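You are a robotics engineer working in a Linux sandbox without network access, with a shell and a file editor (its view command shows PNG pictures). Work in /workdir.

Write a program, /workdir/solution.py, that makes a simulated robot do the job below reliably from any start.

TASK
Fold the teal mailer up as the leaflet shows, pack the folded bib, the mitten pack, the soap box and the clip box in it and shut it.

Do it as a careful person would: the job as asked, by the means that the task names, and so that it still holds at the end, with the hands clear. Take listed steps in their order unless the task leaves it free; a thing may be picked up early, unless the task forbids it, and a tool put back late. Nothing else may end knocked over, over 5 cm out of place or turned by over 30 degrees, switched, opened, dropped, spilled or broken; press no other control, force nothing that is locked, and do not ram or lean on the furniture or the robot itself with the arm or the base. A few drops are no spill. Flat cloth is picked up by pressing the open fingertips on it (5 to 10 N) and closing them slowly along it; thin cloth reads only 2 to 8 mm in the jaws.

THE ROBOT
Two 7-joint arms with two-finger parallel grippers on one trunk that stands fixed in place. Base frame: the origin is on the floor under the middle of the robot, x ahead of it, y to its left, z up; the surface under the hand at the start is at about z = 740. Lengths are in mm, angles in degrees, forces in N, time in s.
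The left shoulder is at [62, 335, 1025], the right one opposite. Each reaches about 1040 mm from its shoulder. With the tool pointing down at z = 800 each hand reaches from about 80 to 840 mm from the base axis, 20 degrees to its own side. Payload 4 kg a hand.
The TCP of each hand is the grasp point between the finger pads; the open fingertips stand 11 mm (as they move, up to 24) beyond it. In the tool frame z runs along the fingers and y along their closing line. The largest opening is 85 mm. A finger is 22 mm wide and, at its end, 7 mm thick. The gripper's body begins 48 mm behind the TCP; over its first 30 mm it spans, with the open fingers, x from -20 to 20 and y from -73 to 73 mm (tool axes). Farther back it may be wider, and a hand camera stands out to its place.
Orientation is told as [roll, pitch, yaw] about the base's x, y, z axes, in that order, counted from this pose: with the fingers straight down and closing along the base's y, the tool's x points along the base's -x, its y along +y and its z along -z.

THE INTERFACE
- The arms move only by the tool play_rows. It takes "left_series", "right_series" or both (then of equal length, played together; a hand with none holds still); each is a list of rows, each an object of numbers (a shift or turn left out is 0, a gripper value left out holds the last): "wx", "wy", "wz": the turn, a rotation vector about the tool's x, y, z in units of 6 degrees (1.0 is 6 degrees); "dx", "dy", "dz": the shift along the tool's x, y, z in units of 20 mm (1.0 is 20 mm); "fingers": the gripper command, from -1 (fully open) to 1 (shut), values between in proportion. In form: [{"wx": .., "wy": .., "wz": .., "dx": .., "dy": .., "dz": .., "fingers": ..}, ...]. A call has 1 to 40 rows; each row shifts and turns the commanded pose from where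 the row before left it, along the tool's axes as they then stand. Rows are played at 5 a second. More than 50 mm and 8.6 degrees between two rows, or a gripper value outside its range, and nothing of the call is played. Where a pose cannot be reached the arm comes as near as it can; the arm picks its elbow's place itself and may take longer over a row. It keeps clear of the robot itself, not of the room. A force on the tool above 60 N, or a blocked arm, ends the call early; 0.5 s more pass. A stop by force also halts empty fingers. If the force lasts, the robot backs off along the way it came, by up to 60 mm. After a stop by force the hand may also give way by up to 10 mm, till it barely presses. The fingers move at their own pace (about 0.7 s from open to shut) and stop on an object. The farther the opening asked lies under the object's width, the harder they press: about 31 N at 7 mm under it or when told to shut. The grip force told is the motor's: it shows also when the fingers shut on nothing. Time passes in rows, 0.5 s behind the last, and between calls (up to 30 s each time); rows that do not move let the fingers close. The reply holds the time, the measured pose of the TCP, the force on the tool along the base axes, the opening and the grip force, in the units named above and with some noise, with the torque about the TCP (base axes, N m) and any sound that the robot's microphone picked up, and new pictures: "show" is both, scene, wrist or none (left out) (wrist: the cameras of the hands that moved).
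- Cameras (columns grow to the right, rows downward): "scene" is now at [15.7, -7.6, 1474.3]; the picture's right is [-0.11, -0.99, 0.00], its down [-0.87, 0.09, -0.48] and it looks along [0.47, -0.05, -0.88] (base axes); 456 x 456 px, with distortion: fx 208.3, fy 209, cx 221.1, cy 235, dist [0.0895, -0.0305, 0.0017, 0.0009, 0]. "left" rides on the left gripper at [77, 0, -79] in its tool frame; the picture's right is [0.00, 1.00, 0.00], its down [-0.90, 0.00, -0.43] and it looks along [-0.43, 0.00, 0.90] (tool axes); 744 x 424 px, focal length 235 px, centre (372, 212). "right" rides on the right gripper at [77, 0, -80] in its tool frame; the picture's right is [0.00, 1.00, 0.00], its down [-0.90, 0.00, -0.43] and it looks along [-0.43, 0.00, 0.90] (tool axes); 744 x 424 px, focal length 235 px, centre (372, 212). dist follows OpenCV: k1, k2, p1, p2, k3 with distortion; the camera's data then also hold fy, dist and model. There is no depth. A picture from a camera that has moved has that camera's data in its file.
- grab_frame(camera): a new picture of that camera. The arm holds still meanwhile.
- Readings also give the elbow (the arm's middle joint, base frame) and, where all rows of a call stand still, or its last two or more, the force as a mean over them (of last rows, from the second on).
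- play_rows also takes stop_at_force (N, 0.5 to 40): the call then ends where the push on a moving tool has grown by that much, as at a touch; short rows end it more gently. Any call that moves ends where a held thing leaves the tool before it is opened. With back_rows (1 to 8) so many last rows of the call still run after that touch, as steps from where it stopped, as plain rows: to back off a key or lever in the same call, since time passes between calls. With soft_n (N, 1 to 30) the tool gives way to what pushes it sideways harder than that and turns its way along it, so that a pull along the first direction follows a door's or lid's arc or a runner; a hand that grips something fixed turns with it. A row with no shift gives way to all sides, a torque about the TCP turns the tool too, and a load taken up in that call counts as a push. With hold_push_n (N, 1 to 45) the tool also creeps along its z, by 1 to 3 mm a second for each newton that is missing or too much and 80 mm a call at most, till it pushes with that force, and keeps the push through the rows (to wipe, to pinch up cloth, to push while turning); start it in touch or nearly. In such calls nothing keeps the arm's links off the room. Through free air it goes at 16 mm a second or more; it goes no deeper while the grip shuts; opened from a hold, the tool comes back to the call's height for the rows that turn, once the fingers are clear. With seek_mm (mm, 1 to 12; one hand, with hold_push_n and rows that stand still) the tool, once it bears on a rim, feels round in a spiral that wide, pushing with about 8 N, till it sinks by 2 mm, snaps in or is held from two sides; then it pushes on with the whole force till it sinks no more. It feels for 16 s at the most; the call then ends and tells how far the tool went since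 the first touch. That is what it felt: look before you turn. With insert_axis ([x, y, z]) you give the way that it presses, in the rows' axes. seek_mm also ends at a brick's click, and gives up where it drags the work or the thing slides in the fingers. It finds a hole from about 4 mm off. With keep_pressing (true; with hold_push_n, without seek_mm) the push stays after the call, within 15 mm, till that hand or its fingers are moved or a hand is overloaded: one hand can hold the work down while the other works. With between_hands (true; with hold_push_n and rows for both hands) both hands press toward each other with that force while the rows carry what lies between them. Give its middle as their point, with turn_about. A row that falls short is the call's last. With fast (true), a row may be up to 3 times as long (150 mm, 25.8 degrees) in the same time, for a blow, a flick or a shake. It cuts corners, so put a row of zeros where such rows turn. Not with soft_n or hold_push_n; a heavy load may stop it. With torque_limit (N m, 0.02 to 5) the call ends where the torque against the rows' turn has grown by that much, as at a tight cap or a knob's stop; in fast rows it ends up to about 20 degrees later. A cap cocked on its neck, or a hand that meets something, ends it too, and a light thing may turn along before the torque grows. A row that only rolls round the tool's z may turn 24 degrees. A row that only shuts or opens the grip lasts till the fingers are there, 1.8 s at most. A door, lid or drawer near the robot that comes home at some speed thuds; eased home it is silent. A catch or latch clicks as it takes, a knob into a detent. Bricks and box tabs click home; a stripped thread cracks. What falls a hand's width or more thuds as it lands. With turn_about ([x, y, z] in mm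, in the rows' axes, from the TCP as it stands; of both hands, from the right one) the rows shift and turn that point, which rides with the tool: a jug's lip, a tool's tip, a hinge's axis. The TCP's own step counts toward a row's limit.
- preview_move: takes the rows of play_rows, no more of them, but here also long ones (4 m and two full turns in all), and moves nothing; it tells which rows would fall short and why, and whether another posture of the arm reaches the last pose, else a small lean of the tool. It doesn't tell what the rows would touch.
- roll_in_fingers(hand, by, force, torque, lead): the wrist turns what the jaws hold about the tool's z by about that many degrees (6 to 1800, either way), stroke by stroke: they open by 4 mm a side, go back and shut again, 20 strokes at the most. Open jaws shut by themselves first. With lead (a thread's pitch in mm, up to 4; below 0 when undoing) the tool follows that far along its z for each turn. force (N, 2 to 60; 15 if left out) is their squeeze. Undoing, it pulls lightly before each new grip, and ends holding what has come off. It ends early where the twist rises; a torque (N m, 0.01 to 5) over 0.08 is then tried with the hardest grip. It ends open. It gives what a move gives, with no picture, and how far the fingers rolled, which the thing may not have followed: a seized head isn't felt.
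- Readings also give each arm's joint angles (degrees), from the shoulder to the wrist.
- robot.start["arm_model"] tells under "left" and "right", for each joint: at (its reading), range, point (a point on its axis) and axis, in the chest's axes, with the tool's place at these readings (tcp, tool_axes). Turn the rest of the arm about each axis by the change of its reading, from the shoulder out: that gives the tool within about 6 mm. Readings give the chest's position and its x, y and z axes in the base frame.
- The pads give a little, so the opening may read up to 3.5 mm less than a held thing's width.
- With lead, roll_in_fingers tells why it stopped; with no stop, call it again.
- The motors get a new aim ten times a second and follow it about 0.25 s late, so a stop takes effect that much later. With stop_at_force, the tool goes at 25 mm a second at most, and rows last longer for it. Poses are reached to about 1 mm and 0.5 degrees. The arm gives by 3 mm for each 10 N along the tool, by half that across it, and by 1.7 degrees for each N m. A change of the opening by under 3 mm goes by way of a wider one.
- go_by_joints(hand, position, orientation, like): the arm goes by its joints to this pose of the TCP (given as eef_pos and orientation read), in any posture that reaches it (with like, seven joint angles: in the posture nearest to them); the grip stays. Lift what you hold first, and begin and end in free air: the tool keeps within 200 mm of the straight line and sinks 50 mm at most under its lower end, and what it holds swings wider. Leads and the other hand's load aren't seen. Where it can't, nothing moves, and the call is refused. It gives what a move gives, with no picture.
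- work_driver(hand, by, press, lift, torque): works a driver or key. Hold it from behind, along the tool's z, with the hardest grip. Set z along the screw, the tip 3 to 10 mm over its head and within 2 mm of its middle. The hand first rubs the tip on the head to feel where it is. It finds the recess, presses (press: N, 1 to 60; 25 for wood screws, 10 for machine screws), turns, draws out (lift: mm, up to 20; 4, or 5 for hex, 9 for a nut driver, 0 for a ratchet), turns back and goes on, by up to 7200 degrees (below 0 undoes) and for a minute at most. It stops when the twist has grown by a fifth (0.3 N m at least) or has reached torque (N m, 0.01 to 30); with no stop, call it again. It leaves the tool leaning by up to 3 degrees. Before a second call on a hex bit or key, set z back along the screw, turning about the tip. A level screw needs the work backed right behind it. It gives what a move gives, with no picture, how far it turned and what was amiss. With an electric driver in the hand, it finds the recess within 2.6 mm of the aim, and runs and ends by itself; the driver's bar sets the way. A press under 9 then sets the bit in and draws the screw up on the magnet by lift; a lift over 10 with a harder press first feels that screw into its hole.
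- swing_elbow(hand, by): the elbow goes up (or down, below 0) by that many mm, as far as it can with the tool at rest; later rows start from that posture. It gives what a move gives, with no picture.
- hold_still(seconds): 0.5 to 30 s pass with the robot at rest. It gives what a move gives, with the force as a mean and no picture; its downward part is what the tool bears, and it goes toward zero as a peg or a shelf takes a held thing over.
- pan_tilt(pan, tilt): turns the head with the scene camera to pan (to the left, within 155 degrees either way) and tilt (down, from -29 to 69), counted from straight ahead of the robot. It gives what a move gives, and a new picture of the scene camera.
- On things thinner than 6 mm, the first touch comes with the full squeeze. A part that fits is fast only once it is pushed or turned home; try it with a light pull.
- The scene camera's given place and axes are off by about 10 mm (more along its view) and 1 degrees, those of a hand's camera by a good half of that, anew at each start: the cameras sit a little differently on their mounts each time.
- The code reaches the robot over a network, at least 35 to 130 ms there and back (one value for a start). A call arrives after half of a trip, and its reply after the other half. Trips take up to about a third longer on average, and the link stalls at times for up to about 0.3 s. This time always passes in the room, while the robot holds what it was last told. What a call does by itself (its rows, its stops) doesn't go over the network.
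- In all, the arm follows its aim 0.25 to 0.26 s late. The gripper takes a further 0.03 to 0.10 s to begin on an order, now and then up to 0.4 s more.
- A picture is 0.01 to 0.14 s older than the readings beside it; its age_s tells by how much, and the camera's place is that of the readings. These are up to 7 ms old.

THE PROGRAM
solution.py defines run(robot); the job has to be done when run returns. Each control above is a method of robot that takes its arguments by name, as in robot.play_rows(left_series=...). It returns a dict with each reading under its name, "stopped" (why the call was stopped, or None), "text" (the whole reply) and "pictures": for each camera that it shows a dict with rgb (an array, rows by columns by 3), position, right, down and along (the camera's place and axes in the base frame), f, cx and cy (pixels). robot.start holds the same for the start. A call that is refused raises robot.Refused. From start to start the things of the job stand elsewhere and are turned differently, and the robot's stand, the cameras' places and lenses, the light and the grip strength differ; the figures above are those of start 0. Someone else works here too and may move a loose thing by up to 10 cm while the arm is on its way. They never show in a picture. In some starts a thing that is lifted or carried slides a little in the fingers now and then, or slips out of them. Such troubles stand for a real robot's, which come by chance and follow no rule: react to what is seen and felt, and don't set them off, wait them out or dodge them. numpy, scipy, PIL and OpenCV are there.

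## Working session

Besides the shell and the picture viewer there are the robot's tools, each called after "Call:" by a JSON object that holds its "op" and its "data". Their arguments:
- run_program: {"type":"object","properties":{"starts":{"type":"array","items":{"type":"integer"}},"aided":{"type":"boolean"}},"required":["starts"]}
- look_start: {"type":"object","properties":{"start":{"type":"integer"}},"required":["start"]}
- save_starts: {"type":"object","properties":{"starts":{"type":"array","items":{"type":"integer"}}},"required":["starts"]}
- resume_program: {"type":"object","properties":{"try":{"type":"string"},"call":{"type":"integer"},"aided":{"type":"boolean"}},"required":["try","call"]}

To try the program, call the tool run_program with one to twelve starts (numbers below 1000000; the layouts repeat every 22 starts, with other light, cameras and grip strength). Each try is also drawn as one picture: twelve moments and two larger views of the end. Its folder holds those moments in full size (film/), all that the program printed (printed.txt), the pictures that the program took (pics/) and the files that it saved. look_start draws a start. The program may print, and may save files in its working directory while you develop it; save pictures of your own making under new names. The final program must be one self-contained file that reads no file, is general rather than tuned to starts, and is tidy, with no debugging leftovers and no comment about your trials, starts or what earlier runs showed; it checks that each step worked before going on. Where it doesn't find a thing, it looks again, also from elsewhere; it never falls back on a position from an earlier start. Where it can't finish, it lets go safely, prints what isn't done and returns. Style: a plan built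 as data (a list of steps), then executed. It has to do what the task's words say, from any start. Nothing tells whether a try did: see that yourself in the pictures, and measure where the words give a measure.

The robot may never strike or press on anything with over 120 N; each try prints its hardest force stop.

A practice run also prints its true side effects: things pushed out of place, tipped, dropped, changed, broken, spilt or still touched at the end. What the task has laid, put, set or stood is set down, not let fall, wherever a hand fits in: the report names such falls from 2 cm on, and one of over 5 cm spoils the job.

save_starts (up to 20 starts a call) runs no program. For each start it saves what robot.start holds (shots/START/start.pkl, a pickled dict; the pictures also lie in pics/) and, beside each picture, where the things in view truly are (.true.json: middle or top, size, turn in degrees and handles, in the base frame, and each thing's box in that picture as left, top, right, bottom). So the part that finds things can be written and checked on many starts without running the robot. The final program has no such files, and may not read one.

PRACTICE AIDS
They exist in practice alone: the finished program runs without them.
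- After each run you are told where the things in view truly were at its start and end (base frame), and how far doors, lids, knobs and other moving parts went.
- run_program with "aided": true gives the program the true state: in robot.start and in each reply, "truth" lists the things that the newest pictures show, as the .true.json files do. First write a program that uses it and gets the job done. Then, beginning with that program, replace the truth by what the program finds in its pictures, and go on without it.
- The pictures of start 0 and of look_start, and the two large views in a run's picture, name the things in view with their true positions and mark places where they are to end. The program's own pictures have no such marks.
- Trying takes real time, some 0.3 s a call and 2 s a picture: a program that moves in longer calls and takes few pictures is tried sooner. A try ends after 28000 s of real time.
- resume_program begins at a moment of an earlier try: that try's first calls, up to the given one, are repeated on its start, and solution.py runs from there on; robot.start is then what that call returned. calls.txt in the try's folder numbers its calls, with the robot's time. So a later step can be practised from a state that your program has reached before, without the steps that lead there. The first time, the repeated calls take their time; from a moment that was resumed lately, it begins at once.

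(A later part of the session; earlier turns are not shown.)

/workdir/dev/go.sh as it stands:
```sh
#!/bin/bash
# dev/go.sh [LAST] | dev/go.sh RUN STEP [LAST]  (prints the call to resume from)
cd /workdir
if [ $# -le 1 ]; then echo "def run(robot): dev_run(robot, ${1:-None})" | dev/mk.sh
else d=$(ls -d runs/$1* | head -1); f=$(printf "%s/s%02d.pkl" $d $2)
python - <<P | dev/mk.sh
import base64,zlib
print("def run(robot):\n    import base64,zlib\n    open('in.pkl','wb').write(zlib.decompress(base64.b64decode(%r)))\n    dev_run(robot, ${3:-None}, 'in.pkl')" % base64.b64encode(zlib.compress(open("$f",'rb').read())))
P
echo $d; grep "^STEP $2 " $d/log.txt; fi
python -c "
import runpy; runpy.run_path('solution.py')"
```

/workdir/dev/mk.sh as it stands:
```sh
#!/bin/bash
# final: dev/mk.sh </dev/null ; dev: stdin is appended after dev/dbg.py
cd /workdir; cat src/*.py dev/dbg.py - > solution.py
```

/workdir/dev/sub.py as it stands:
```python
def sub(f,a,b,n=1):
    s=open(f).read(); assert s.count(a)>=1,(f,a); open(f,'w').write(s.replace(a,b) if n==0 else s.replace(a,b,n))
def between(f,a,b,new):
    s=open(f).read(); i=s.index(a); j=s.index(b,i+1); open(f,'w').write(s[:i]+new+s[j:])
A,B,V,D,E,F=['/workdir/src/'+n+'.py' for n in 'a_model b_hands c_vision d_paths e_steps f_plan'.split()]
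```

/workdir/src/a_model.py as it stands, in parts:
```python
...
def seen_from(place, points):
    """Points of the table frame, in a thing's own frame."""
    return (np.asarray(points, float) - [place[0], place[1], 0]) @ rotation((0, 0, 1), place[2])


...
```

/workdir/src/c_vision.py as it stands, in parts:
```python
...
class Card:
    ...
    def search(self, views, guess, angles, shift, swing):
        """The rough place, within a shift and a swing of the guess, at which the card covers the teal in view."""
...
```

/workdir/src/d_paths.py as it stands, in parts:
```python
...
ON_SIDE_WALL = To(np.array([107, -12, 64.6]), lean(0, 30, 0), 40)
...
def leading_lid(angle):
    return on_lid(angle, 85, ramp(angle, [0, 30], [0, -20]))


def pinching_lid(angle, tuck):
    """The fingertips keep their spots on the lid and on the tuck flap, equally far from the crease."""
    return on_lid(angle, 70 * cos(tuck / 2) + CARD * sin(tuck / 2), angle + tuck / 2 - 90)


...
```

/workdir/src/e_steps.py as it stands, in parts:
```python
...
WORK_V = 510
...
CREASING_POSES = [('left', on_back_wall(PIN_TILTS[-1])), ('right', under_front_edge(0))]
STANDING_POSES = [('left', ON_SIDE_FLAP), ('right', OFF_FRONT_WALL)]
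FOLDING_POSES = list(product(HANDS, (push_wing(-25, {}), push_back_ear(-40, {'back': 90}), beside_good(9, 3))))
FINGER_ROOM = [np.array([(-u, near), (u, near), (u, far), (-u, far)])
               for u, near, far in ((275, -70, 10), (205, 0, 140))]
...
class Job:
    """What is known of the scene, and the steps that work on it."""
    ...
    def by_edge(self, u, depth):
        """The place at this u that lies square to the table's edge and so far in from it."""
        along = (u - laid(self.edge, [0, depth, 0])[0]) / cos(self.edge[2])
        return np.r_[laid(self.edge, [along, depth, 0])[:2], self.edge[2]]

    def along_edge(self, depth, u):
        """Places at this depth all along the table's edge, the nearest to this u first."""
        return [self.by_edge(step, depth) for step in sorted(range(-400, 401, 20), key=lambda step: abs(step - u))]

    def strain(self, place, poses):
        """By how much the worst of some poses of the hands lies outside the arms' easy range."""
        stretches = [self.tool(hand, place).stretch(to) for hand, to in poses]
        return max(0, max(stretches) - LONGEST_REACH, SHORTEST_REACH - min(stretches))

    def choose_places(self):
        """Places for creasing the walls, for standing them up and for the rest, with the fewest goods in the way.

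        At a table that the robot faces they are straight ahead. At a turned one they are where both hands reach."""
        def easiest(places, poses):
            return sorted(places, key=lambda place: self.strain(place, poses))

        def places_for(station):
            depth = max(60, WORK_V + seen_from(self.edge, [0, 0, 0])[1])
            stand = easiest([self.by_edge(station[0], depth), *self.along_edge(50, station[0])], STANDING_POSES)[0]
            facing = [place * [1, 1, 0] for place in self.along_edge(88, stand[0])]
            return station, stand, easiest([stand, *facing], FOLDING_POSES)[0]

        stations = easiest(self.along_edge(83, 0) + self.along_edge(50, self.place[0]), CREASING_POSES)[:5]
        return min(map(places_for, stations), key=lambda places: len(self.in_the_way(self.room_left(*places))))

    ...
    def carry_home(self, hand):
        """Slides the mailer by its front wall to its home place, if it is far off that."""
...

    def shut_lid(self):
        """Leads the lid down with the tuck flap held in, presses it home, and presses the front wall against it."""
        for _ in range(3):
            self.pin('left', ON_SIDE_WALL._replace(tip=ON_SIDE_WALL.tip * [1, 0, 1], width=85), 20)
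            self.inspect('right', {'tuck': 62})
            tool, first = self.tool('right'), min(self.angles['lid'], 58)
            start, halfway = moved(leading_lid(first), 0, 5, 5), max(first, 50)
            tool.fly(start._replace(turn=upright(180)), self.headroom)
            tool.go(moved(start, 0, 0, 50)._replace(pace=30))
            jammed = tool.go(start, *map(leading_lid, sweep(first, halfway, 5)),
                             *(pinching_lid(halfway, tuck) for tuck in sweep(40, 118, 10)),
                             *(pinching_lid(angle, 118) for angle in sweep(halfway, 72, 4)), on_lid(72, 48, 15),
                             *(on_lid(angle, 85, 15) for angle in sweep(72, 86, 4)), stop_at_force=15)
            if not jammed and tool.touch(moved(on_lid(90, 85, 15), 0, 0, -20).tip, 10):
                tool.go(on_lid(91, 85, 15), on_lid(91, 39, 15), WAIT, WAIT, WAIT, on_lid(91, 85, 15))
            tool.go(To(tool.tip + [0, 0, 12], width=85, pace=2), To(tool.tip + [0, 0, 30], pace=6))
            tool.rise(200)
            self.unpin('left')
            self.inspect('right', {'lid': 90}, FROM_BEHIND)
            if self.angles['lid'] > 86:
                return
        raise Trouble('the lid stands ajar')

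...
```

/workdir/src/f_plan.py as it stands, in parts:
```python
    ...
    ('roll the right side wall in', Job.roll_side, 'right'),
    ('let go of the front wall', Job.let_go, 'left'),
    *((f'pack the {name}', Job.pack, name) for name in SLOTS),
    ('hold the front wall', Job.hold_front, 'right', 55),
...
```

```bash
cd /workdir; cat src/c_vision.py
```

```text
# ---------------------------------------------------------------- seeing

def gripper_parts(width):
    """Corner points of convex pieces that cover a hand, from its fingertips' middle along the tool's axes."""
    gap, reach = width / 2, finger_reach(width)
    ring = [(cos(a), sin(a)) for a in range(0, 360, 45)]
    parts = [[(r * c, r * s, -reach - back) for back, r in ((48, 46), (150, 54), (340, 58)) for c, s in ring],
             [(x, y, -reach - back) for x in (-58, 102) for y in (-26, 26) for back in (68, 150)]]
    for side in (1, -1):
        for half, profile in ((12, [(gap, 0), (gap + 8, 0), (gap + 9, -38), (gap, -38)]),
                              (15, [(gap + 7, -8), (gap + 33, -48), (gap + 33, -58), (gap, -52)]),
                              (21, [(gap, -40), (gap + 33, -48), (73, -95), (37, -reach - 88), (5, -reach - 78)])):
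            parts.append([(x, side * y, z) for x in (-half, half) for y, z in profile])
    return [np.array(part, float) for part in parts]


class View:
    """A picture from a hand's camera. A lens holds that camera's errors: shift, turn and focal length."""

    def __init__(self, body, hand, lenses):
        picture = body.call('grab_frame', camera=hand)['pictures'][hand]
        self.hand, self.lenses = hand, lenses
        self.position = (np.array(picture['position']) - body.origin) @ TABLE_AXES
        axes = np.column_stack([picture[key] for key in ('right', 'down', 'along')])
        self.axes = Rotation.from_matrix(TABLE_AXES.T @ axes).as_matrix()
        self.focal, self.centre = picture['f'], np.array([picture['cx'], picture['cy']]) - 0.5
        rgb = np.asarray(picture['rgb'], np.float32)
        self.hidden = self._hands_in_view(body, rgb.shape[:2])
        self.rgb = rgb / self._table_colour(rgb)
        red, green, blue = np.moveaxis(gaussian_filter(self.rgb, (0.6, 0.6, 0)), -1, 0)
        self.teal = (green + blue) / 2 - red
        self.is_teal = (self.teal > 0.17 * (green + blue) + 0.015) & (abs(green - blue) < 0.3 * green)

    def _table_colour(self, rgb):
        pixels = rgb[::4, ::4][~self.hidden[::4, ::4]]
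        pale = pixels[np.ptp(pixels, axis=1) < 0.3 * pixels.max(1)]
        return np.median(pale[pale.sum(1) >= np.percentile(pale.sum(1), 60)], axis=0)

    def _hands_in_view(self, body, shape):
        mask = np.zeros(shape, np.uint8)
        for hand in HANDS:
            tip, turn = body.pose(hand)
            for part in gripper_parts(body.width(hand))[2 if hand == self.hand else 0:]:
                points = tip + part @ turn.T
                if ((points - self.position) @ self.axes[:, 2]).max() > 20:
                    pixels = np.clip(self.project(points), -3e4, 3e4).astype(np.int32)
                    cv2.fillConvexPoly(mask, cv2.convexHull(pixels), 1)
        return cv2.dilate(mask, np.ones((15, 15), np.uint8)) > 0

    def camera(self, lens=None):
        lens = self.lenses[self.hand] if lens is None else lens
        return (self.position + self.axes @ lens[:3],
                self.axes @ Rotation.from_rotvec(lens[3:6], degrees=True).as_matrix(),
                self.focal * (1 + lens[6] / 100))

    def project(self, points, lens=None):
        position, axes, focal = self.camera(lens)
        local = (points - position) @ axes
        return self.centre + focal * local[..., :2] / np.maximum(local[..., 2:], 4)

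    def rays(self, pixels):
        position, axes, focal = self.camera()
        return position, np.c_[(pixels - self.centre) / focal, np.ones(len(pixels))] @ axes.T

    def sample(self, image, pixels, outside=0.0, order=1):
        return map_coordinates(image, [pixels[..., 1], pixels[..., 0]], output=np.float32, order=order, cval=outside)

    def shows(self, pixels):
        return self.sample(self.hidden, pixels, outside=1, order=0) == 0

    def from_above(self, points):
        """The colours at a grid of points, and where they are seen."""
        pixels = self.project(points).astype(np.float32)
        return cv2.remap(self.rgb.astype(np.float32), pixels, None, cv2.INTER_LINEAR), self.shows(pixels)


class Card:
    """The mailer as the cameras see it: slabs with teal faces and folds, and brown cut edges."""

    def __init__(self):
        self.planes, self.brown, rims = {}, {}, []
        for index, (name, panel) in enumerate(PANELS.items()):
            creases = [p for p in PANELS.values() if p.parent == name] + [panel] * bool(panel.parent)
            planes, brown = [(0, 0, 1, CARD), (0, 0, -1, 0)], [False, False]
            for start, end in zip(panel.outline, np.roll(panel.outline, -1, axis=0)):
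                length = np.linalg.norm(end - start)
                along = (end - start) / length
                planes.append((along[1], -along[0], 0, along[1] * start[0] - along[0] * start[1]))
                brown.append(not any(abs((np.array([start, end]) - p.hinge[:2]) @ p.axis[1::-1]).max() < 0.1
                                     for p in creases))
                count = int(np.ceil(length / 4))
                rims += [(index, *(start + along * length * (k + 0.5) / count), z, *along, 0)
                         for k in range(count) for z in (0, CARD)]
            self.planes[name], self.brown[name] = np.array(planes, float), np.array(brown)
        rims = np.array(rims)
        self.panel, self.points, self.tangents = rims[:, 0].astype(int), rims[:, 1:4], rims[:, 4:]

    def rim(self, place, angles, chosen, ahead=0):
        """Chosen points on the panels' rims, in the table frame."""
        turns, shifts = map(np.array, zip(*folded(angles).values()))
        panel, flat = self.panel[chosen], self.points[chosen] + ahead * self.tangents[chosen]
        return laid(place, np.einsum('nij,nj->ni', turns[panel], flat) + shifts[panel])

    def hit(self, place, angles, start, rays):
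        """How deep each ray first meets the card, and whether it is teal there."""
        start, rays = seen_from(place, start), rays @ rotation((0, 0, 1), place[2])
        depth, teal = np.full(len(rays), np.inf), np.zeros(len(rays), bool)
        for name, (turn, shift) in folded(angles).items():
            normals = self.planes[name][:, :3] @ turn.T
            rate = rays @ normals.T + 1e-12
            cross = (self.planes[name][:, 3] - normals @ (start - shift)) / rate
            entries = np.where(rate < 0, cross, -np.inf)
            entry = entries.max(1)
            nearer = (entry < np.where(rate > 0, cross, np.inf).min(1)) & (entry > 0) & (entry < depth)
            depth[nearer], teal[nearer] = entry[nearer], ~self.brown[name][entries[nearer].argmax(1)]
        return depth, teal

    def borders(self, view, place, angles, names=PANELS):
        """The rim points at which the view should show teal ending: their indices, pixels and outward normals."""
        chosen = np.flatnonzero(np.isin(self.panel, [list(PANELS).index(name) for name in names]))
        points = self.rim(place, angles, chosen)
        pixels = view.project(points)
        along = view.project(self.rim(place, angles, chosen, ahead=1)) - pixels
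        scale = np.linalg.norm(along, axis=1)
        position, axes, focal = view.camera()
        depth = (points - position) @ axes[:, 2]
        keep = view.shows(pixels) & (depth > 30) & (scale * depth / focal > 0.3)
        chosen, pixels, depth = chosen[keep], pixels[keep], depth[keep]
        normals = along[keep, ::-1] * [1, -1] / scale[keep, None]
        (near_a, teal_a), (near_b, teal_b) = (self.hit(place, angles, *view.rays(pixels + side * normals))
                                              for side in (-0.5, 0.5))
        keep = (teal_a != teal_b) & (abs(np.minimum(near_a, near_b) - depth) < 6)
        return chosen[keep], pixels[keep], (normals * np.where(teal_a, 1, -1)[:, None])[keep]

    @staticmethod
    def _drop(view, pixels, normals, offsets):
        """How much the teal falls off outward, at these offsets along the normals."""
        line = pixels[:, None] + normals[:, None] * offsets[None, :, None]
        inner, outer = line - normals[:, None], line + normals[:, None]
        return (view.sample(view.teal, inner) - view.sample(view.teal, outer)) * view.shows(inner) * view.shows(outer)

    def _match(self, view, place, angles, reach):
        chosen, pixels, normals = self.borders(view, place, angles)
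        offsets = np.arange(-reach - 1, reach + 1.01, 0.25)
        drop = self._drop(view, pixels, normals, offsets)
        best = (drop * (1 - 0.5 * (offsets / (reach + 1)) ** 2)).argmax(1)
        peak = drop[np.arange(len(best)), best]
        weights = np.clip(drop - 0.6 * peak[:, None], 1e-9, None) * (abs(offsets - offsets[best, None]) < 2)
        offset = weights @ offsets / weights.sum(1)
        good = (peak > 0.035) & (abs(offset) < reach)
        return chosen[good], (pixels + normals * offset[:, None])[good], normals[good]

    def support(self, views, place, angles, names=PANELS):
        """For each border point that the views should show, from 0 to 1 how clearly they do."""
        drops = [self._drop(view, *self.borders(view, place, angles, names)[1:], np.array([-0.7, 0, 0.7])).max(1)
                 for view in views]
        return np.clip(np.concatenate(drops) / 0.07, 0, 1)

    def scan(self, views, place, angles, name, low, high):
        """The angle of one crease, between two bounds, that suits the views best; near its guess if none does."""
        names = [name]
        for child, panel in PANELS.items():
            if panel.parent in names:
                names.append(child)
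        trials = sweep(low, high, 1.5 if len(names) == 1 else 0.7)
        scores = [(self.support(views, place, {**angles, name: a}, names) - 0.3).sum() for a in trials]
        return float(trials[np.argmax(gaussian_filter(scores, 0.7) - 0.1 * abs(trials - angles[name]))])

    def fit(self, views, place, angles, free=(), lenses=None, reaches=(6, 3, 2)):
        """Refines the place and the free crease angles; with lenses, the cameras' errors as well."""
        hands = sorted({view.hand for view in views}) if lenses else []
        start = np.r_[place, [angles.get(name, 0) for name in free], np.zeros(7 * len(hands))]
        spread = np.r_[100, 100, 33, [10] * len(free), [4, 4, 5, 0.6, 0.6, 0.6, 0.5] * len(hands)]

        def unpack(x):
            return (x[:3], {**angles, **dict(zip(free, x[3:]))},
                    dict(zip(hands, x[3 + len(free):].reshape(-1, 7))))

        def misses(x, scale):
            """Pixel misses, with the large ones played down, and the pull toward the starting values."""
            place, angles, lens = unpack(x)
            pixels = np.concatenate([
                ((view.project(self.rim(place, angles, chosen), lens.get(view.hand)) - found) * normals).sum(1)
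                for view, (chosen, found, normals) in zip(views, matches)])
            return np.r_[np.sign(pixels) * scale * np.sqrt(np.log1p((pixels / scale) ** 2)), (x - start) / spread]

        x = np.concatenate([start[:3 + len(free)]] + [lenses[hand] for hand in hands])
        for reach in reaches:
            matches = [self._match(view, *unpack(x)[:2], reach) for view in views]
            x = least_squares(misses, x, args=(reach / 4,), x_scale=spread, max_nfev=12).x
            if lenses:
                lenses.update(unpack(x)[2])
        return unpack(x)[:2]

    def search(self, views, guess, angles, shift, swing):
        """The rough place, within a shift and a swing of the guess, at which the card covers the teal in view."""
        floor = grid(np.arange(-290, 291, 20.0), np.arange(-190, 391, 20.0), 0).reshape(-1, 3)
        probes = []
        for view in views:
            start = view.camera()[0]
            rays = laid(guess, floor) - start
            depth, _ = self.hit(guess, angles, start, rays)
            covered = np.isfinite(depth)
            near = cv2.dilate(covered.reshape(30, 30).astype(np.uint8), np.ones((5, 5), np.uint8)).ravel() > 0
            points = seen_from(guess, start + rays * np.where(covered, depth, 1)[:, None])
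            vote = gaussian_filter(np.where(view.hidden, 0, 2.0 * view.is_teal - 1), 2)
            probes.append((view, vote, points[near], np.where(covered, 1.0, -1.0)[near]))
        best = np.array(guess, float)
        for step, turn in ((16, 8), (4, 2)):
            shifts = grid(sweep(-shift, shift, step), sweep(-shift, shift, step), 0).reshape(-1, 3)
            trials = []
            for angle in best[2] + sweep(-swing, swing, turn):
                scores = sum(view.sample(vote, view.project(laid((*best[:2], angle), points) + shifts[:, None]))
                             @ signs for view, vote, points, signs in probes)
                trials.append((scores.max(), *(best[:2] + shifts[scores.argmax(), :2]), angle))
            best, shift, swing = np.array(max(trials)[1:]), step, turn
        return np.r_[best[:2], wrap(best[2])]


def teal_middle(views):
    """The middle of the largest patch of teal on the table, or None."""
    points = grid(np.arange(-700, 700, 5.0), np.arange(150, 1000, 5.0), CARD)
    votes = 0
    for view in views:
        pixels = view.project(points)
        votes = votes + (2 * view.sample(view.is_teal, pixels, order=0) - 1) * view.shows(pixels)
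    count, labels, stats, _ = cv2.connectedComponentsWithStats((votes > 0).astype(np.uint8))
    if count < 2 or stats[1:, cv2.CC_STAT_AREA].max() * 25 < 30000:
        return None
    return points[labels == 1 + stats[1:, cv2.CC_STAT_AREA].argmax()].mean(0)


def table_edge(views, place):
    """The table's near edge by the mailer, as a place on it whose v points into the table, or None."""
    best = (0, None)
    for angle in np.arange(-50, 50.1, 1.0):
        depths = np.arange(-330, 0, 2.0)
        points = laid((*place[:2], angle), grid(np.arange(-330, 331, 10.0), depths, 0))
        rises, counts = 0, 0
        for view in views:
            rgb, seen = view.from_above(points)
            seen &= view.sample(view.is_teal, view.project(points), order=0) == 0
            light = np.log(rgb.mean(-1) + 0.03)
            usable = seen[4:] & seen[:-4] & (rgb[4:].min(-1) > 0.6)
            rises = rises + (np.clip(light[4:] - light[:-4], -0.1, 0.35) * usable).sum(1)
            counts = counts + seen[4:].sum(1)
        scores = gaussian_filter(rises / (counts + 20), 1.5)
        if scores.max() > best[0]:
            best = (scores.max(), np.r_[laid((*place[:2], angle), [0, depths[2 + scores.argmax()], 0])[:2], angle])
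    return best[1] if best[0] > 0.06 else None


def likeness(rgb, good, pitch):
    """Two maps: how much each colour stands out as the top of this good, and how well it tells it from others."""
    logs = np.log(gaussian_filter(rgb, (0.7, 0.7, 0)) + 0.02)
    tint = logs[..., ::2] - logs[..., 1:2]

    def near(colour):
        return np.exp(-((tint - colour) ** 2).sum(-1) / (2 * (0.06 + 0.15 * np.linalg.norm(colour)) ** 2))

    light = logs.max(-1)
    if not any(good.colour):
        blue = gaussian_filter(tint[..., 1] - tint[..., 0], 2 / pitch)
        printed = np.clip((blue - minimum_filter(blue, int(24 / pitch))) / 0.06, 0, 1) * (abs(blue) < 0.25)
        return 3 * np.maximum(light, -0.7), gaussian_filter(printed, 3 / pitch) * np.clip(2 + 2.5 * light, 0, 1)
    own = near(good.colour)
    body = np.maximum(own, near(BAND_COLOUR)) if good.banded else own
    return body * np.clip(1.3 + light, 0, 1.3), own


def good_score(maps, good, trials):
    """How well the top of a good fits maps from likeness() at trial places, given in the maps' own mm."""
    stands_out, own, seen, pitch, eye = maps
    half = np.array([good.length, good.width]) / 2
    turns = np.stack([[cos(trials[:, 2]), sin(trials[:, 2])], [-sin(trials[:, 2]), cos(trials[:, 2])]])

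    def at(image, points, below=0):
        spots = np.einsum('pi,ijn->npj', points, turns) + trials[:, None, :2]
        cells = (spots + (eye[:2] - spots) * below / (eye[2] + below)) / pitch
        return map_coordinates(image, [cells[..., 1], cells[..., 0]], output=np.float32, order=1, mode='nearest')

    spread, gap, steps, visible = np.linspace(-0.85, 0.85, 9), 1 + 1.2 * pitch, [], 1
    for normal in np.array([(1, 0), (-1, 0), (0, 1), (0, -1)]):
        side = (normal + spread[:, None] * normal[::-1]) * half
        inside = at(stands_out, side - gap * normal)
        steps.append(np.max([np.tanh(inside - at(stands_out, side + gap * normal, below)).mean(1) * weight
                             for below, weight in ((0, 1), (good.height, 0.8))], axis=0))
        visible = visible * at(seen, side + gap * normal).min(1)
    us, vs = ((0.7, 0.85), (0.2, 0.7)) if good.banded else ((0.2, 0.55), (0.2, 0.45))
    inside = np.array([(a * u, b * v) for u, v, a, b in product(us, vs, (-1, 1), (-1, 1))]) * half
    return (np.mean(steps, axis=0) + np.min(steps, axis=0)) / 2 * at(own, inside).mean(1) * visible


def find_good(views, name, frame, reach, floor=0.0):
    """The best place of a good within reach (u, v) of the middle of a frame, and a score of how well it fits."""
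    good, best = GOODS[name], (None, 0)
    pitch = 1.0 if max(reach) < 150 else 2.0
    corner = -50.0 - np.array(reach)
    us, vs = (np.arange(0, 2 * side + 100, pitch) for side in reach)
    for view in views:
        rgb, seen = view.from_above(laid(frame, grid(corner[0] + us, corner[1] + vs, floor + good.height)))
        eye = seen_from(frame, view.camera()[0]) - [*corner, floor + good.height]
        maps = (*likeness(rgb, good, pitch), seen.astype(np.float32), pitch, eye)
        mark = gaussian_filter(maps[1] * seen, (26 if good.banded else 14) / pitch)
        peaks = np.argwhere((mark == cv2.dilate(mark, np.ones((15, 15)))) & seen & (mark > 0.2 * mark.max()))
        for row, column in sorted(peaks, key=lambda cell: -mark[tuple(cell)])[:4 if any(good.colour) else 16]:
            offsets = sweep(-18, 18, 3)
            trials = np.stack(np.meshgrid(us[column] + offsets, vs[row] + offsets, np.arange(0, 180, 7.5)),
                              -1).reshape(-1, 3)
            start = trials[good_score(maps, good, trials).argmax()]
            tuned = minimize(lambda x: -good_score(maps, good, x[None])[0], start, method='Nelder-Mead',
                             options=dict(initial_simplex=start + 2 * np.eye(4, 3), xatol=0.1, maxfev=80))
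            spot = tuned.x[:2] + corner
            if -tuned.fun > best[1] and (abs(spot) <= reach).all():
                best = (np.r_[laid(frame, [*spot, 0])[:2], tuned.x[2] + frame[2]], -tuned.fun)
    return best


def bare_table(views, points):
    """Which points of a grid on the table top any view shows as bare table."""
    bare = False
    for view in views:
        rgb, seen = view.from_above(points)
        light = gaussian_filter(np.log(rgb.mean(-1) + 0.03), 0.7)
        bare = bare | (seen & (rgb.min(-1) > 0.65) & (np.ptp(rgb, axis=-1) < 0.12)
                       & (np.hypot(*np.gradient(light)) < 0.04))
    return bare
```

```bash
cd /workdir; python - <<'P'
exec(open('dev/sub.py').read())
sub(B,"""            stop = re.search(r'stopped in row (\\d+)', reply['text']) if reply['stopped'] else None
            done = min(int(stop.group(1)), len(batch)) if stop else len(batch)
            self.aim[hand], self.opening[hand] = batch[done - 1][:2], batch[done - 1][2]
            if stop:
""","""            last_row = re.search(r'(?:stopped in|as far as the arm can:) row (\\d+)', reply['text'])
            done = min(int(last_row.group(1)), len(batch)) if last_row else len(batch)
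            self.aim[hand], self.opening[hand] = batch[done - 1][:2], batch[done - 1][2]
            if last_row and reply['stopped']:
""")
sub(E,"""FINGER_ROOM =""","""SHUTTING_POSES = [('right', leading_lid(0)), ('right', pinching_lid(72, 118)), ('left', ON_SIDE_WALL)]
FINGER_ROOM =""")
sub(E,"""    def choose_places(self):
""","""    def easiest(self, places, poses):
        return sorted(places, key=lambda place: self.strain(place, poses))

    def facing_if_need_be(self, place, poses):
        \"\"\"This place, or one that faces the robot from near the table's edge if the poses are easier there.\"\"\"
        return self.easiest([place, *(spot * [1, 1, 0] for spot in self.along_edge(88, place[0]))], poses)[0]

    def choose_places(self):
""")
between(E,"        def easiest(places, poses):","        return min(map(places_for","""        def places_for(station):
            depth = max(60, WORK_V + seen_from(self.edge, [0, 0, 0])[1])
            stands = [self.by_edge(station[0], depth), *self.along_edge(50, station[0])]
            stand = self.easiest(stands, STANDING_POSES)[0]
            return station, stand, self.facing_if_need_be(stand, FOLDING_POSES)

        stations = self.easiest(self.along_edge(83, 0) + self.along_edge(50, self.place[0]), CREASING_POSES)[:5]
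""")
sub(E,"""    def shut_lid(self):
""","""    def make_room_to_shut(self):
        self.home = self.facing_if_need_be(self.home, SHUTTING_POSES)
        self.carry_home('left')

    def shut_lid(self):
""")
sub(F,"""    ('let go of the front wall', Job.let_go, 'left'),
    ('shut the lid'""","""    ('slide the mailer to where the lid is in easy reach', Job.make_room_to_shut),
    ('let go of the front wall', Job.let_go, 'left'),
    ('shut the lid'""")
P
cat dev/dbg.py | head -80; grep -n "^STEP" runs/078*/log.txt; python dev/dry.py 3 2>&1 | tail -22
```

```text
import pickle, time, sys, traceback
np.set_printoptions(suppress=True, precision=1, linewidth=200)
ARM_MODEL={'left': {'at': [-0.33, 15.91, -32.97, 84.52, 8.66, 82.13, 147.18], 'range': [[-175.0, 175.0], [-126.0, 126.0], [-175.0, 175.0], [2.0, 145.0], [-175.0, 175.0], [-117.0, 117.0], [-175.0, 175.0]], 'point': [[60.0, 330.0, -128.4], [60.0, 335.4, 0.0], [117.6, 342.1, 202.3], [171.9, 337.0, 405.6], [342.1, 219.7, 378.0], [430.2, 162.7, 363.5], [430.1, 162.6, 196.0]], 'axis': [[0.0, 0.0, -1.0], [-0.0057, 1.0, 0.0], [0.2741, 0.0016, 0.9617], [0.5186, 0.8419, -0.1492], [0.8324, -0.537, -0.137], [0.5421, 0.8403, 0.0], [0.0, 0.0001, -1.0]], 'slides': [False, False, False, False, False, False, False], 'tcp': [430.1, 162.6, 54.0], 'tool_axes': [[-1.0, 0.0001, 0.0], [0.0001, 1.0, 0.0001], [0.0, 0.0001, -1.0]]}, 'right': {'at': [-28.29, 29.45, -64.08, 83.18, 26.46, 83.59, 144.27], 'range': [[-175.0, 175.0], [-126.0, 126.0], [-175.0, 175.0], [2.0, 145.0], [-175.0, 175.0], [-117.0, 117.0], [-175.0, 175.0]], 'point': [[60.0, -330.0, -128.4], [57.5, -334.7, 0.0], [145.5, -389.4, 183.2], [233.5, -433.6, 369.2], [398.7, -308.0, 349.1], [484.2, -246.4, 337.5], [484.4, -246.2, 170.0]], 'axis': [[0.0, 0.0, 1.0], [0.474, 0.8805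, 0.0], [-0.4329, 0.233, -0.8708], [-0.4825, 0.7561, 0.4422], [-0.8075, -0.5796, 0.11], [-0.5832, 0.8123, -0.0008], [-0.0018, -0.0003, 1.0]], 'slides': [False, False, False, False, False, False, False], 'tcp': [484.6, -246.2, 28.0], 'tool_axes': [[-1.0, 0.0011, -0.0018], [0.0011, 1.0, 0.0003], [0.0018, 0.0003, -1.0]]}}
class Snap:
    """what a View needs, for offline use"""
    def __init__(s, reading, origin): s.reading, s.origin = reading, origin
    def call(s, *a, **k): return s.reading
    measured, width, pose = Body.measured, Body.width, Body.pose
DEV = dict(n=0, last=0, job=None, log=None, shots=[], truth={})
def log(*a):
    if DEV['log']: print(*a, file=DEV['log'], flush=True)
def ab(n):
    n = n.replace('wall top', 'top').replace('lid wing', 'wing').replace(' wall', '').replace(' flap', '')
    return n
def short(n): return ''.join(w[0] for w in n.split()).upper() if ' ' in n else n[:2].capitalize()
def tplace(t):
    c = t.get('centre') or t.get('middle'); return np.array([-c[1], c[0], wrap(t['yaw'] + 90)])
def instrument():
    call, fitted, view_init = Body.call, Job.fitted, View.__init__
    def logged(s, control, **a):
        try: r = call(s, control, **a)
        finally: DEV['n'] += 1
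        if control != 'grab_frame':
            DEV['last'] = DEV['n']; job = DEV['job']
            h = a.get('hand') or ('left' if 'left_series' in a else 'right')
            if control != 'hold_still' and job:
                t = job.tool(h)
                extra = ' | '.join(l for l in r['text'].split('\n') if not re.match(r'(left_|right_|time_s|chest|head|left joints|right joints)', l))[:160]
                log(f"{DEV['n']} {r['time_s']:.0f}s {control[:4]} {h[0]} tip{t.tip} F{t.force} w{t.width} j7 {r[h+'_joint angles'][6]:.0f} oF{job.tool(other(h)).force} {extra}")
        else:
            DEV['truth'] = {t['name']: t for t in r.get('truth', [])}
            job = DEV['job']
            keep = {k: v for k, v in r.items() if k != 'pictures'}; keep['pictures'] = {a['camera']: r['pictures'][a['camera']]}
            pickle.dump(dict(hand=a['camera'], reading=keep, origin=s.origin, place=job.place, angles=dict(job.angles), locked=set(job.locked), lenses=dict(job.lenses), goods=dict(job.goods)), open(f"v{DEV['n']:03d}.pkl", 'wb'))
        return r
    def logfit(s, views, place, expected):
        t0 = time.time(); ok = fitted(s, views, place, expected); T = DEV['truth']
        sup = s.card.support(views, s.place, s.angles)
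        true = {ab(n[12:]): t['now'] for n, t in T.items() if 'now' in t}
        text = ' '.join(f"{short(n)}={s.angles.get(n,0):.0f}" + (f"/{true[n]:.0f}" if n in true else '') for n in PANELS
                        if (n in s.angles and n not in s.locked) or (n in true and abs(true[n] - s.angles.get(n, 0)) > 4))
        err = s.place - tplace(T['teal mailer']) if 'teal mailer' in T else ''
        log(f"   {DEV['n']} FIT {ok} sup {sup.mean() if len(sup) else 0:.2f}/{len(sup)} {s.place} err{err} t{T.get('teal mailer',{}).get('tilt','')} {text} ({time.time()-t0:.1f}s)")
        return ok
    Body.call, Job.fitted = logged, logfit
    global find_good
    fg = find_good
    def logfind(views, name, *a):
        place, score = fg(views, name, *a); T = DEV['truth']
        err = ''
        if name in T and place is not None: err = place - tplace(T[name]); err[2] = wrap(err[2], 180)
        log(f"   {DEV['n']} GOOD {name} {place} {score:.2f} err{err}"); return place, score
    find_good = logfind
def dev_run(robot, last=None, state=None, plan=None):
    DEV['log'] = open('log.txt', 'w'); instrument(); t0 = time.time()
    robot.start.setdefault('arm_model', ARM_MODEL)
    job = Job(robot); first = 0
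    if state:
        d = pickle.load(open(state, 'rb')); first = d['index']; DEV['n'] = DEV['last'] = d['last']
        job.__dict__.update(d['job']); job.body.__dict__.update(d['body'])
        job.grips = {h: To(*g) for h, g in job.grips.items()}
    DEV['job'] = job; plan = plan or PLAN
    for index, (what, step, *arguments) in list(enumerate(plan))[first:last]:
        J = {k: v for k, v in job.__dict__.items() if k not in ('body', 'card')}; J['grips'] = {h: tuple(g) for h, g in job.grips.items()}
        pickle.dump(dict(index=index, last=DEV['last'], job=J, body={k: getattr(job.body, k) for k in ('origin', 'aim', 'opening')}), open(f's{index:02d}.pkl', 'wb'))
        log(f"STEP {index} {what} call {DEV['last']} real {time.time()-t0:.0f}s")
        try: step(job, *arguments)
        except Trouble as e:
            log('TROUBLE', e); print(index, what, 'TROUBLE', e); break
        except Exception:
            log(traceback.format_exc()); print(index, what, traceback.format_exc()[-600:]); break
    else:
        print('done', f'{time.time()-t0:.0f}s')
        if last is None and plan is PLAN: job.clear_hands()
def peek(job, text='', cam='scene', keys=None):
    r = job.body.robot.grab_frame(camera=cam); DEV['n'] += 1
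    T = {ab(t['name'][12:]): t['now'] for t in r.get('truth', []) if 'now' in t and t['name'].startswith('teal')}
    P = [tplace(t) for t in r.get('truth', []) if t['name'] == 'teal mailer']
    log(f"   {DEV['n']} PEEK {text}", ' '.join(f'{short(n)}={a}' for n, a in T.items() if not keys or any(k in n for k in keys)), P[0] if P else '')
1:STEP 14 roll the left side wall in call 219 real 0s
25:STEP 15 pass the front wall to the left hand call 242 real 83s
38:STEP 16 roll the right side wall in call 254 real 138s
55:STEP 17 let go of the front wall call 271 real 224s
62:STEP 18 pack the folded bib call 277 real 236s
106:STEP 19 pack the mitten pack call 319 real 333s
195:STEP 20 pack the soap box call 405 real 498s
217:STEP 21 pack the clip box call 425 real 546s
253:STEP 22 hold the front wall call 459 real 604s
260:STEP 23 fold the left wing in call 465 real 619s
271:STEP 24 let go of the front wall call 475 real 674s
278:STEP 25 hold the front wall call 481 real 688s
285:STEP 26 fold the right wing in call 488 real 701s
296:STEP 27 bend the tuck flap call 498 real 760s
308:STEP 28 let go of the front wall call 509 real 835s
315:STEP 29 shut the lid call 515 real 853s
    rows pack/push_out 3 ('GAP', 121) ('GAP', 130)
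20 pack the soap box [280. 511.  -0.]
    rows pack 6 ('right', 367, 0, ('j7=-174',), [315.0, 501.0, 108.0]) ('right', 390, 0, ('j7=-173',), [281.0, 532.0, 69.0])
    rows pack/set_down 4 ('right', 389, 0, ('j7=-172',), [281.0, 532.0, 64.0]) ('right', 386, 0, ('j7=-172',), [281.0, 532.0, 50.0])
    rows pack/set_down 3 ('right', 387, 0, ('j7=-172',), [281.0, 533.0, 51.0]) ('right', 389, 0, ('j7=-172',), [281.0, 533.0, 64.0])
    rows pack 3 ('right', 382, 0, ('j7=-173',), [281.0, 521.0, 84.0]) ('right', 371, 0, ('j7=-174',), [281.0, 496.0, 124.0])
    rows fly/rise/drift 6 ('right', 382, 0, ('j7=-175',), [281.0, 496.0, 154.0]) ('right', 466, 0, ('j7=-175',), [281.0, 496.0, 303.0])
    rows in_mailer/view/fly 1 ('right', 464, 0, ('j7=-174',), [281.0, 497.0, 299.0]) 
21 pack the clip box [280. 511.  -0.]
22 hold the front wall [280. 511.  -0.]
23 fold the left wing in [280. 511.  -0.]
24 let go of the front wall [280. 511.  -0.]
25 hold the front wall [280. 511.  -0.]
26 fold the right wing in [280. 511.  -0.]
27 bend the tuck flap [280. 511.  -0.]
    rows bend_tuck 32 ('GAP', 132) ('GAP', 126)
    rows bend_tuck 4 ('GAP', 125) ('GAP', 125)
    rows fly/rise/drift 3 ('GAP', 123) ('GAP', 133)
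    rows inspect/view/fly 2 ('GAP', 131) ('GAP', 129)
28 slide the mailer to where the lid is in easy reach [280. 511.  -0.]
29 let go of the front wall [220. 571.  -0.]
30 shut the lid [220. 571.  -0.]
```

```bash
cd /workdir; dev/go.sh 078 28
```

```text
runs/078_start25
STEP 28 let go of the front wall call 509 real 835s
```

Call:
{"op": "resume_program", "data": {"try": "078_start25", "call": 509, "aided": true}}

```text
start 25: the program ran to its end; ended at 1987 s after 36 calls; force stops 0; side effects: none; picture: runs/079_start25/film.png
truly, at the start (base frame, mm): teal mailer middle [507.0, -370.0, 741.0], turned -140.0 degrees; folded bib middle [701.0, -105.0, 748.0], turned -30.0 degrees; teal mailer inside top [510.0, -373.0, 743.0], turned -140.0 degrees; mitten pack middle [888.0, -422.0, 748.0], turned 55.0 degrees; clip box middle [278.0, -568.0, 748.0], turned 51.0 degrees; teal mailer right lid wing middle [535.0, -585.0, 741.0], turned to 0.0 degrees (shut 90.0, open 0.0); teal mailer right back ear middle [467.0, -521.0, 741.0], turned to 0.0 degrees (shut 90.0, open 0.0); teal mailer right outer wall middle [403.0, -456.0, 741.0], turned to -0.0 degrees (shut 90.0, open 0.0); teal mailer lid middle [624.0, -511.0, 741.0], turned to -0.0 degrees (shut 90.0, open 0.0); teal mailer right wall top middle [376.0, -478.0, 741.0], turned to 0.0 degrees (shut 90.0, open 0.0); teal mailer back wall middle [566.0, -441.0, 741.0], turned to -0.0 degrees (shut 90.0, open 0.0); teal mailer right inner wall middle [350.0, -500.0, 741.0], turned to 0.0 degrees (shut 90.0, open 0.0); teal mailer tuck flap middle [679.0, -577.0, 741.0], turned to -0.0 degrees (shut 90.0, open 0.0); teal mailer left front ear middle [547.0, -219.0, 741.0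], turned to -0.0 degrees (shut 90.0, open 0.0); teal mailer right front ear middle [352.0, -381.0, 741.0], turned to -0.0 degrees (shut 90.0, open 0.0); mailer leaflet middle [716.0, -790.0, 873.0], turned -136.0 degrees
truly, at the end (base frame, mm): teal mailer middle [572.0, -221.0, 741.0], turned -90.0 degrees; folded bib middle [581.0, -161.0, 751.0], turned 1.0 degrees; teal mailer inside top [576.0, -221.0, 743.0], turned -90.0 degrees; mitten pack middle [577.0, -284.0, 751.0], turned 180.0 degrees; soap box middle [596.0, -225.0, 752.0], turned 91.0 degrees; clip box middle [554.0, -224.0, 751.0], turned 90.0 degrees; teal mailer left wall top middle [572.0, -121.0, 804.0], turned to 91.5 degrees (shut 90.0, open 0.0); teal mailer right wall top middle [572.0, -321.0, 805.0], turned to 89.4 degrees (shut 90.0, open 0.0); teal mailer left outer wall middle [572.0, -118.0, 773.0], turned to 89.6 degrees (shut 90.0, open 0.0); teal mailer right outer wall middle [572.0, -325.0, 773.0], turned to 89.6 degrees (shut 90.0, open 0.0); teal mailer right front ear middle [536.0, -321.0, 774.0], turned to 89.5 degrees (shut 90.0, open 0.0); teal mailer left lid wing middle [573.0, -132.0, 779.0], turned to 95.7 degrees (shut 90.0, open 0.0); teal mailer right lid wing middle [573.0, -312.0, 779.0], turned to 93.6 degrees (shut 90.0, open 0.0); teal mailer right inner wall middle [572.0, -318.0, 774.0], turned to 90.0 degrees (shut 90.0, open 0.0); teal mailer lid middle [573.0, -221.0, 802.0], turned to 90.8 degrees (shut 90.0, open 0.0); teal mailer tuck flap middle [514.0, -221.0, 772.0], turned to 88.7 degrees (shut 90.0, open 0.0)
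truly, parts that move: teal mailer right lid wing turns from 90 (shut) to 0 (open) degrees: 0 at the start, 0 to 157.1 on the way, 93.6 at the end; teal mailer right back ear turns from 90 (shut) to 0 (open) degrees: 0 at the start, 0 to 89.9 on the way, 89.5 at the end; teal mailer right outer wall turns from 90 (shut) to 0 (open) degrees: -0 at the start, -0 to 90.4 on the way, 89.6 at the end; teal mailer lid turns from 90 (shut) to 0 (open) degrees: -0 at the start, -5.8 to 91 on the way, 90.8 at the end; teal mailer right wall top turns from 90 (shut) to 0 (open) degrees: 0 at the start, 0 to 99.3 on the way, 89.4 at the end; teal mailer back wall turns from 90 (shut) to 0 (open) degrees: -0 at the start, -0 to 91.2 on the way, 91.2 at the end; teal mailer right inner wall turns from 90 (shut) to 0 (open) degrees: 0 at the start, 0 to 109.4 on the way, 90 at the end; teal mailer tuck flap turns from 90 (shut) to 0 (open) degrees: -0 at the start, -0 to 96 on the way, 88.7 at the end
done 100s
```

View /workdir/runs/079_start25/film.png

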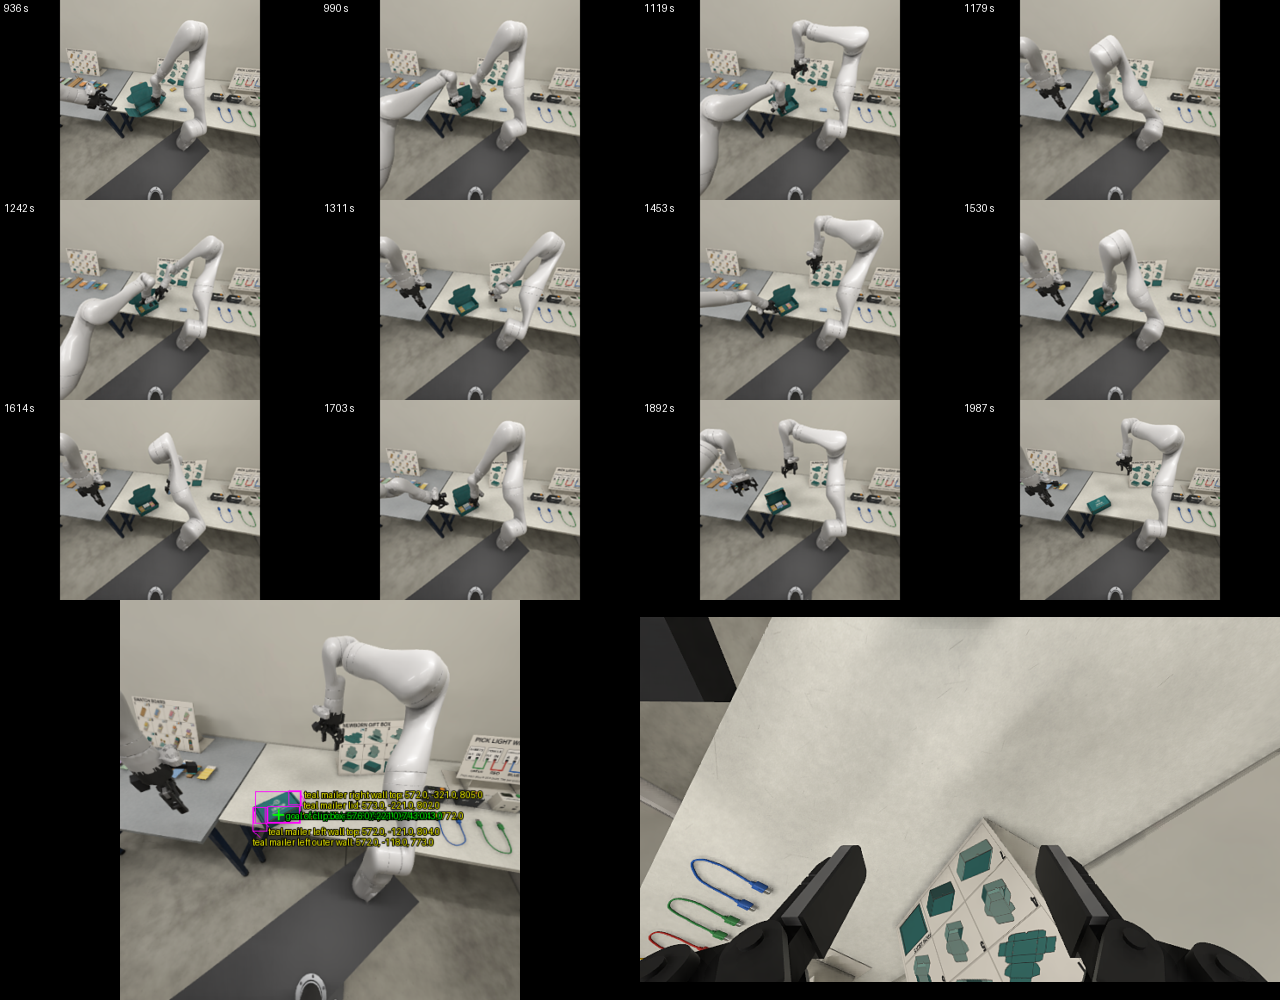

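```bash
cd /workdir; cut -c1-220 runs/079*/log.txt
```

```text
STEP 28 slide the mailer to where the lid is in easy reach call 509 real 0s
510 1862s go_b r tip[310.2  -0.4 290. ] F[ 0.2 -0.9 -0.2] w85.1 j7 103 oF[ 0.8 -0.2  0.9] 
511 1866s play l tip[116.2  -2.2  38.2] F[-0.1 -0.4  1.8] w2.8 j7 -146 oF[1.4 0.4 0.2] 
512 1870s go_b r tip[170.2  36.9 290.4] F[-0.2  0.5  0.3] w85.1 j7 161 oF[ 0.2 -1.   1.3] 
   513 FIT True sup 0.94/396 [218.4 569.6  -0.1] err[-0.6 -0.4 -0.1] t0 Li=1/0 Tu=62 RW=93 LW=98/96 (1.3s)
STEP 29 let go of the front wall call 512 real 18s
514 1873s play l tip[ 56.4 -61.3  38.8] F[ 0.   0.3 -0.7] w35.8 j7 -146 oF[ 0.   0.  -0.3] 
515 1874s play l tip[ 56.1 -60.5 131.4] F[ 0.1  0.1 -0.7] w35.8 j7 -145 oF[ 0.6 -0.3 -1.1] 
516 1876s play l tip[ 84.7 -89.  290.8] F[ 0.9 -0.4  0.6] w35.8 j7 -142 oF[-0.6 -0.1  0.5] 
517 1877s play l tip[ 85.5 -87.9 290.6] F[ 0.2 -0.5 -0.5] w85.2 j7 -143 oF[0.2 0.8 0. ] 
518 1892s go_b l tip[187.4  11.3 290.2] F[ 0.2 -0.   0.2] w85.2 j7 137 oF[-0.2 -0.5 -1. ] 
   519 FIT True sup 0.94/509 [220.5 570.1   0.3] err[1.5 0.1 0.3] t0 Li=2/0 Tu=61/62 RW=95/94 LW=95/96 (1.3s)
STEP 30 shut the lid call 518 real 32s
520 1908s go_b l tip[166.7   0.4 288.8] F[ 0.1 -1.2  0.7] w85.2 j7 -123 oF[-0.2  0.2  0.1] 
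521 1910s play l tip[106.6  -0.1 113.9] F[-0.6  0.4  0.1] w85.2 j7 -122 oF[-0.7  0.   1.5] 
522 1911s play l tip[107.3  -1.1  77.7] F[ 0.3  0.1 -0.3] w85.2 j7 -121 oF[ 0.1 -0.   1.1] 
523 1914s play l tip[107.   -0.6  63.6] F[ 1.2  1.2 -0.3] w85.2 j7 -120 oF[-0.6  0.2  0.2] stopped in row 11 (left hand): the force on the tool changed by as much as was asked; the commanded pose now lies on the row's li
524 1915s play l tip[105.7  -0.4  63.3] F[ 4.6 -5.  20.8] w85.4 j7 -120 oF[-0.5  0.1 -0.4] 
525 1917s go_b r tip[170.4  36.7 290.2] F[-0.2 -0.1 -0.2] w85.1 j7 162 oF[ 4.3 -4.7 20.6] 
   526 FIT True sup 0.94/380 [218.9 569.8  -0.1] err[-0.1 -1.2 -0.1] t0 Li=1/0 Tu=62/62 RW=94 LW=96/96 (1.5s)
527 1924s go_b r tip[ 35.1  20.1 288.6] F[ 0.2  0.  -0.4] w85.1 j7 65 oF[ 3.2 -3.3 19.1] 
528 1926s play r tip[ 36.   21.5 218.5] F[-0.2 -0.2  0.8] w85.1 j7 64 oF[ 3.9 -4.9 19.7] 
529 1935s play r tip[ 34.7 -25.1 115.5] F[ 0.6 -1.5  1.8] w47.9 j7 51 oF[ 3.5 -3.  19.2] 
530 1945s play r tip[ 35.  -62.2  61.3] F[0.1 0.  2.1] w85.4 j7 63 oF[ 3.2 -2.3 18.2] 
531 1948s play r tip[ 34.5 -58.7  49.7] F[ 0.3 -1.5  2.1] w85.7 j7 62 oF[ 2.7 -3.1 18.9] stopped in row 11 (right hand): the force on the tool changed by as much as was asked; the commanded pose now lies on the row's lin
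532 1951s play r tip[ 35.3 -62.5  51.5] F[ 0.1 -0.2  0.4] w85.2 j7 62 oF[ 1.7 -1.4 18.5] 
533 1954s play r tip[ 35.3 -62.   81.3] F[-0.4  0.2 -0.5] w85.2 j7 64 oF[ 2.6 -1.8 18.6] 
534 1955s play r tip[ 36.1 -61.8 201.7] F[-0.7  1.   0.6] w85.2 j7 70 oF[ 0.9 -2.2 18.9] 
535 1956s play l tip[104.8   0.8  62.5] F[1.2 0.8 2.3] w84.9 j7 -120 oF[ 0.9 -0.5 -0.2] 
536 1958s play l tip[163.9   2.  137.1] F[-0.5  0.  -0.1] w84.9 j7 -117 oF[ 0.5  0.1 -0.4] 
537 1959s play r tip[ 38.4 -61.4 289.6] F[-1.1 -1.1 -0.8] w85.2 j7 74 oF[0.1 0.5 0.1] 
538 1964s go_b r tip[130.1 110.2 288.8] F[0.1 0.  0.9] w85.2 j7 -5 oF[0.3 0.4 0.4] 
   539 FIT True sup 0.92/181 [221.8 570.4   0.4] err[ 0.8 -1.6  0.4] t0 Fr=90/85 Li=92/91 Tu=63/89 RW=94 LW=96/96 (2.5s)
540 1968s play l tip[166.4   2.9 137.2] F[-0.3 -0.4 -0.3] w84.9 j7 -117 oF[ 0.8 -0.   0. ] 
541 1969s play r tip[128.  108.3 288.8] F[-1.1 -0.1  0.4] w85.2 j7 -5 oF[0.5 0.  0.2] 
542 1970s play l tip[165.    3.8 201.1] F[-1.3 -0.3  0.2] w84.9 j7 -119 oF[0.2 0.8 0.6] 
543 1972s play l tip[164.3   3.5 287.7] F[0.4 0.2 0.2] w84.9 j7 -123 oF[-0.  -0.1  0.3] 
544 1981s go_b l tip[309.2   0.3 290.4] F[0.2 0.2 0.6] w84.9 j7 48 oF[ 0.2 -0.   0.2] 
545 1987s go_b r tip[310.1   0.1 289.6] F[-0.4 -0.4  0. ] w85.2 j7 95 oF[-0.6  0.1  0.5] 
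```

```bash
cd /workdir; cat src/*.py > keep/v4.py; dev/go.sh
```

```text
(no output)
```

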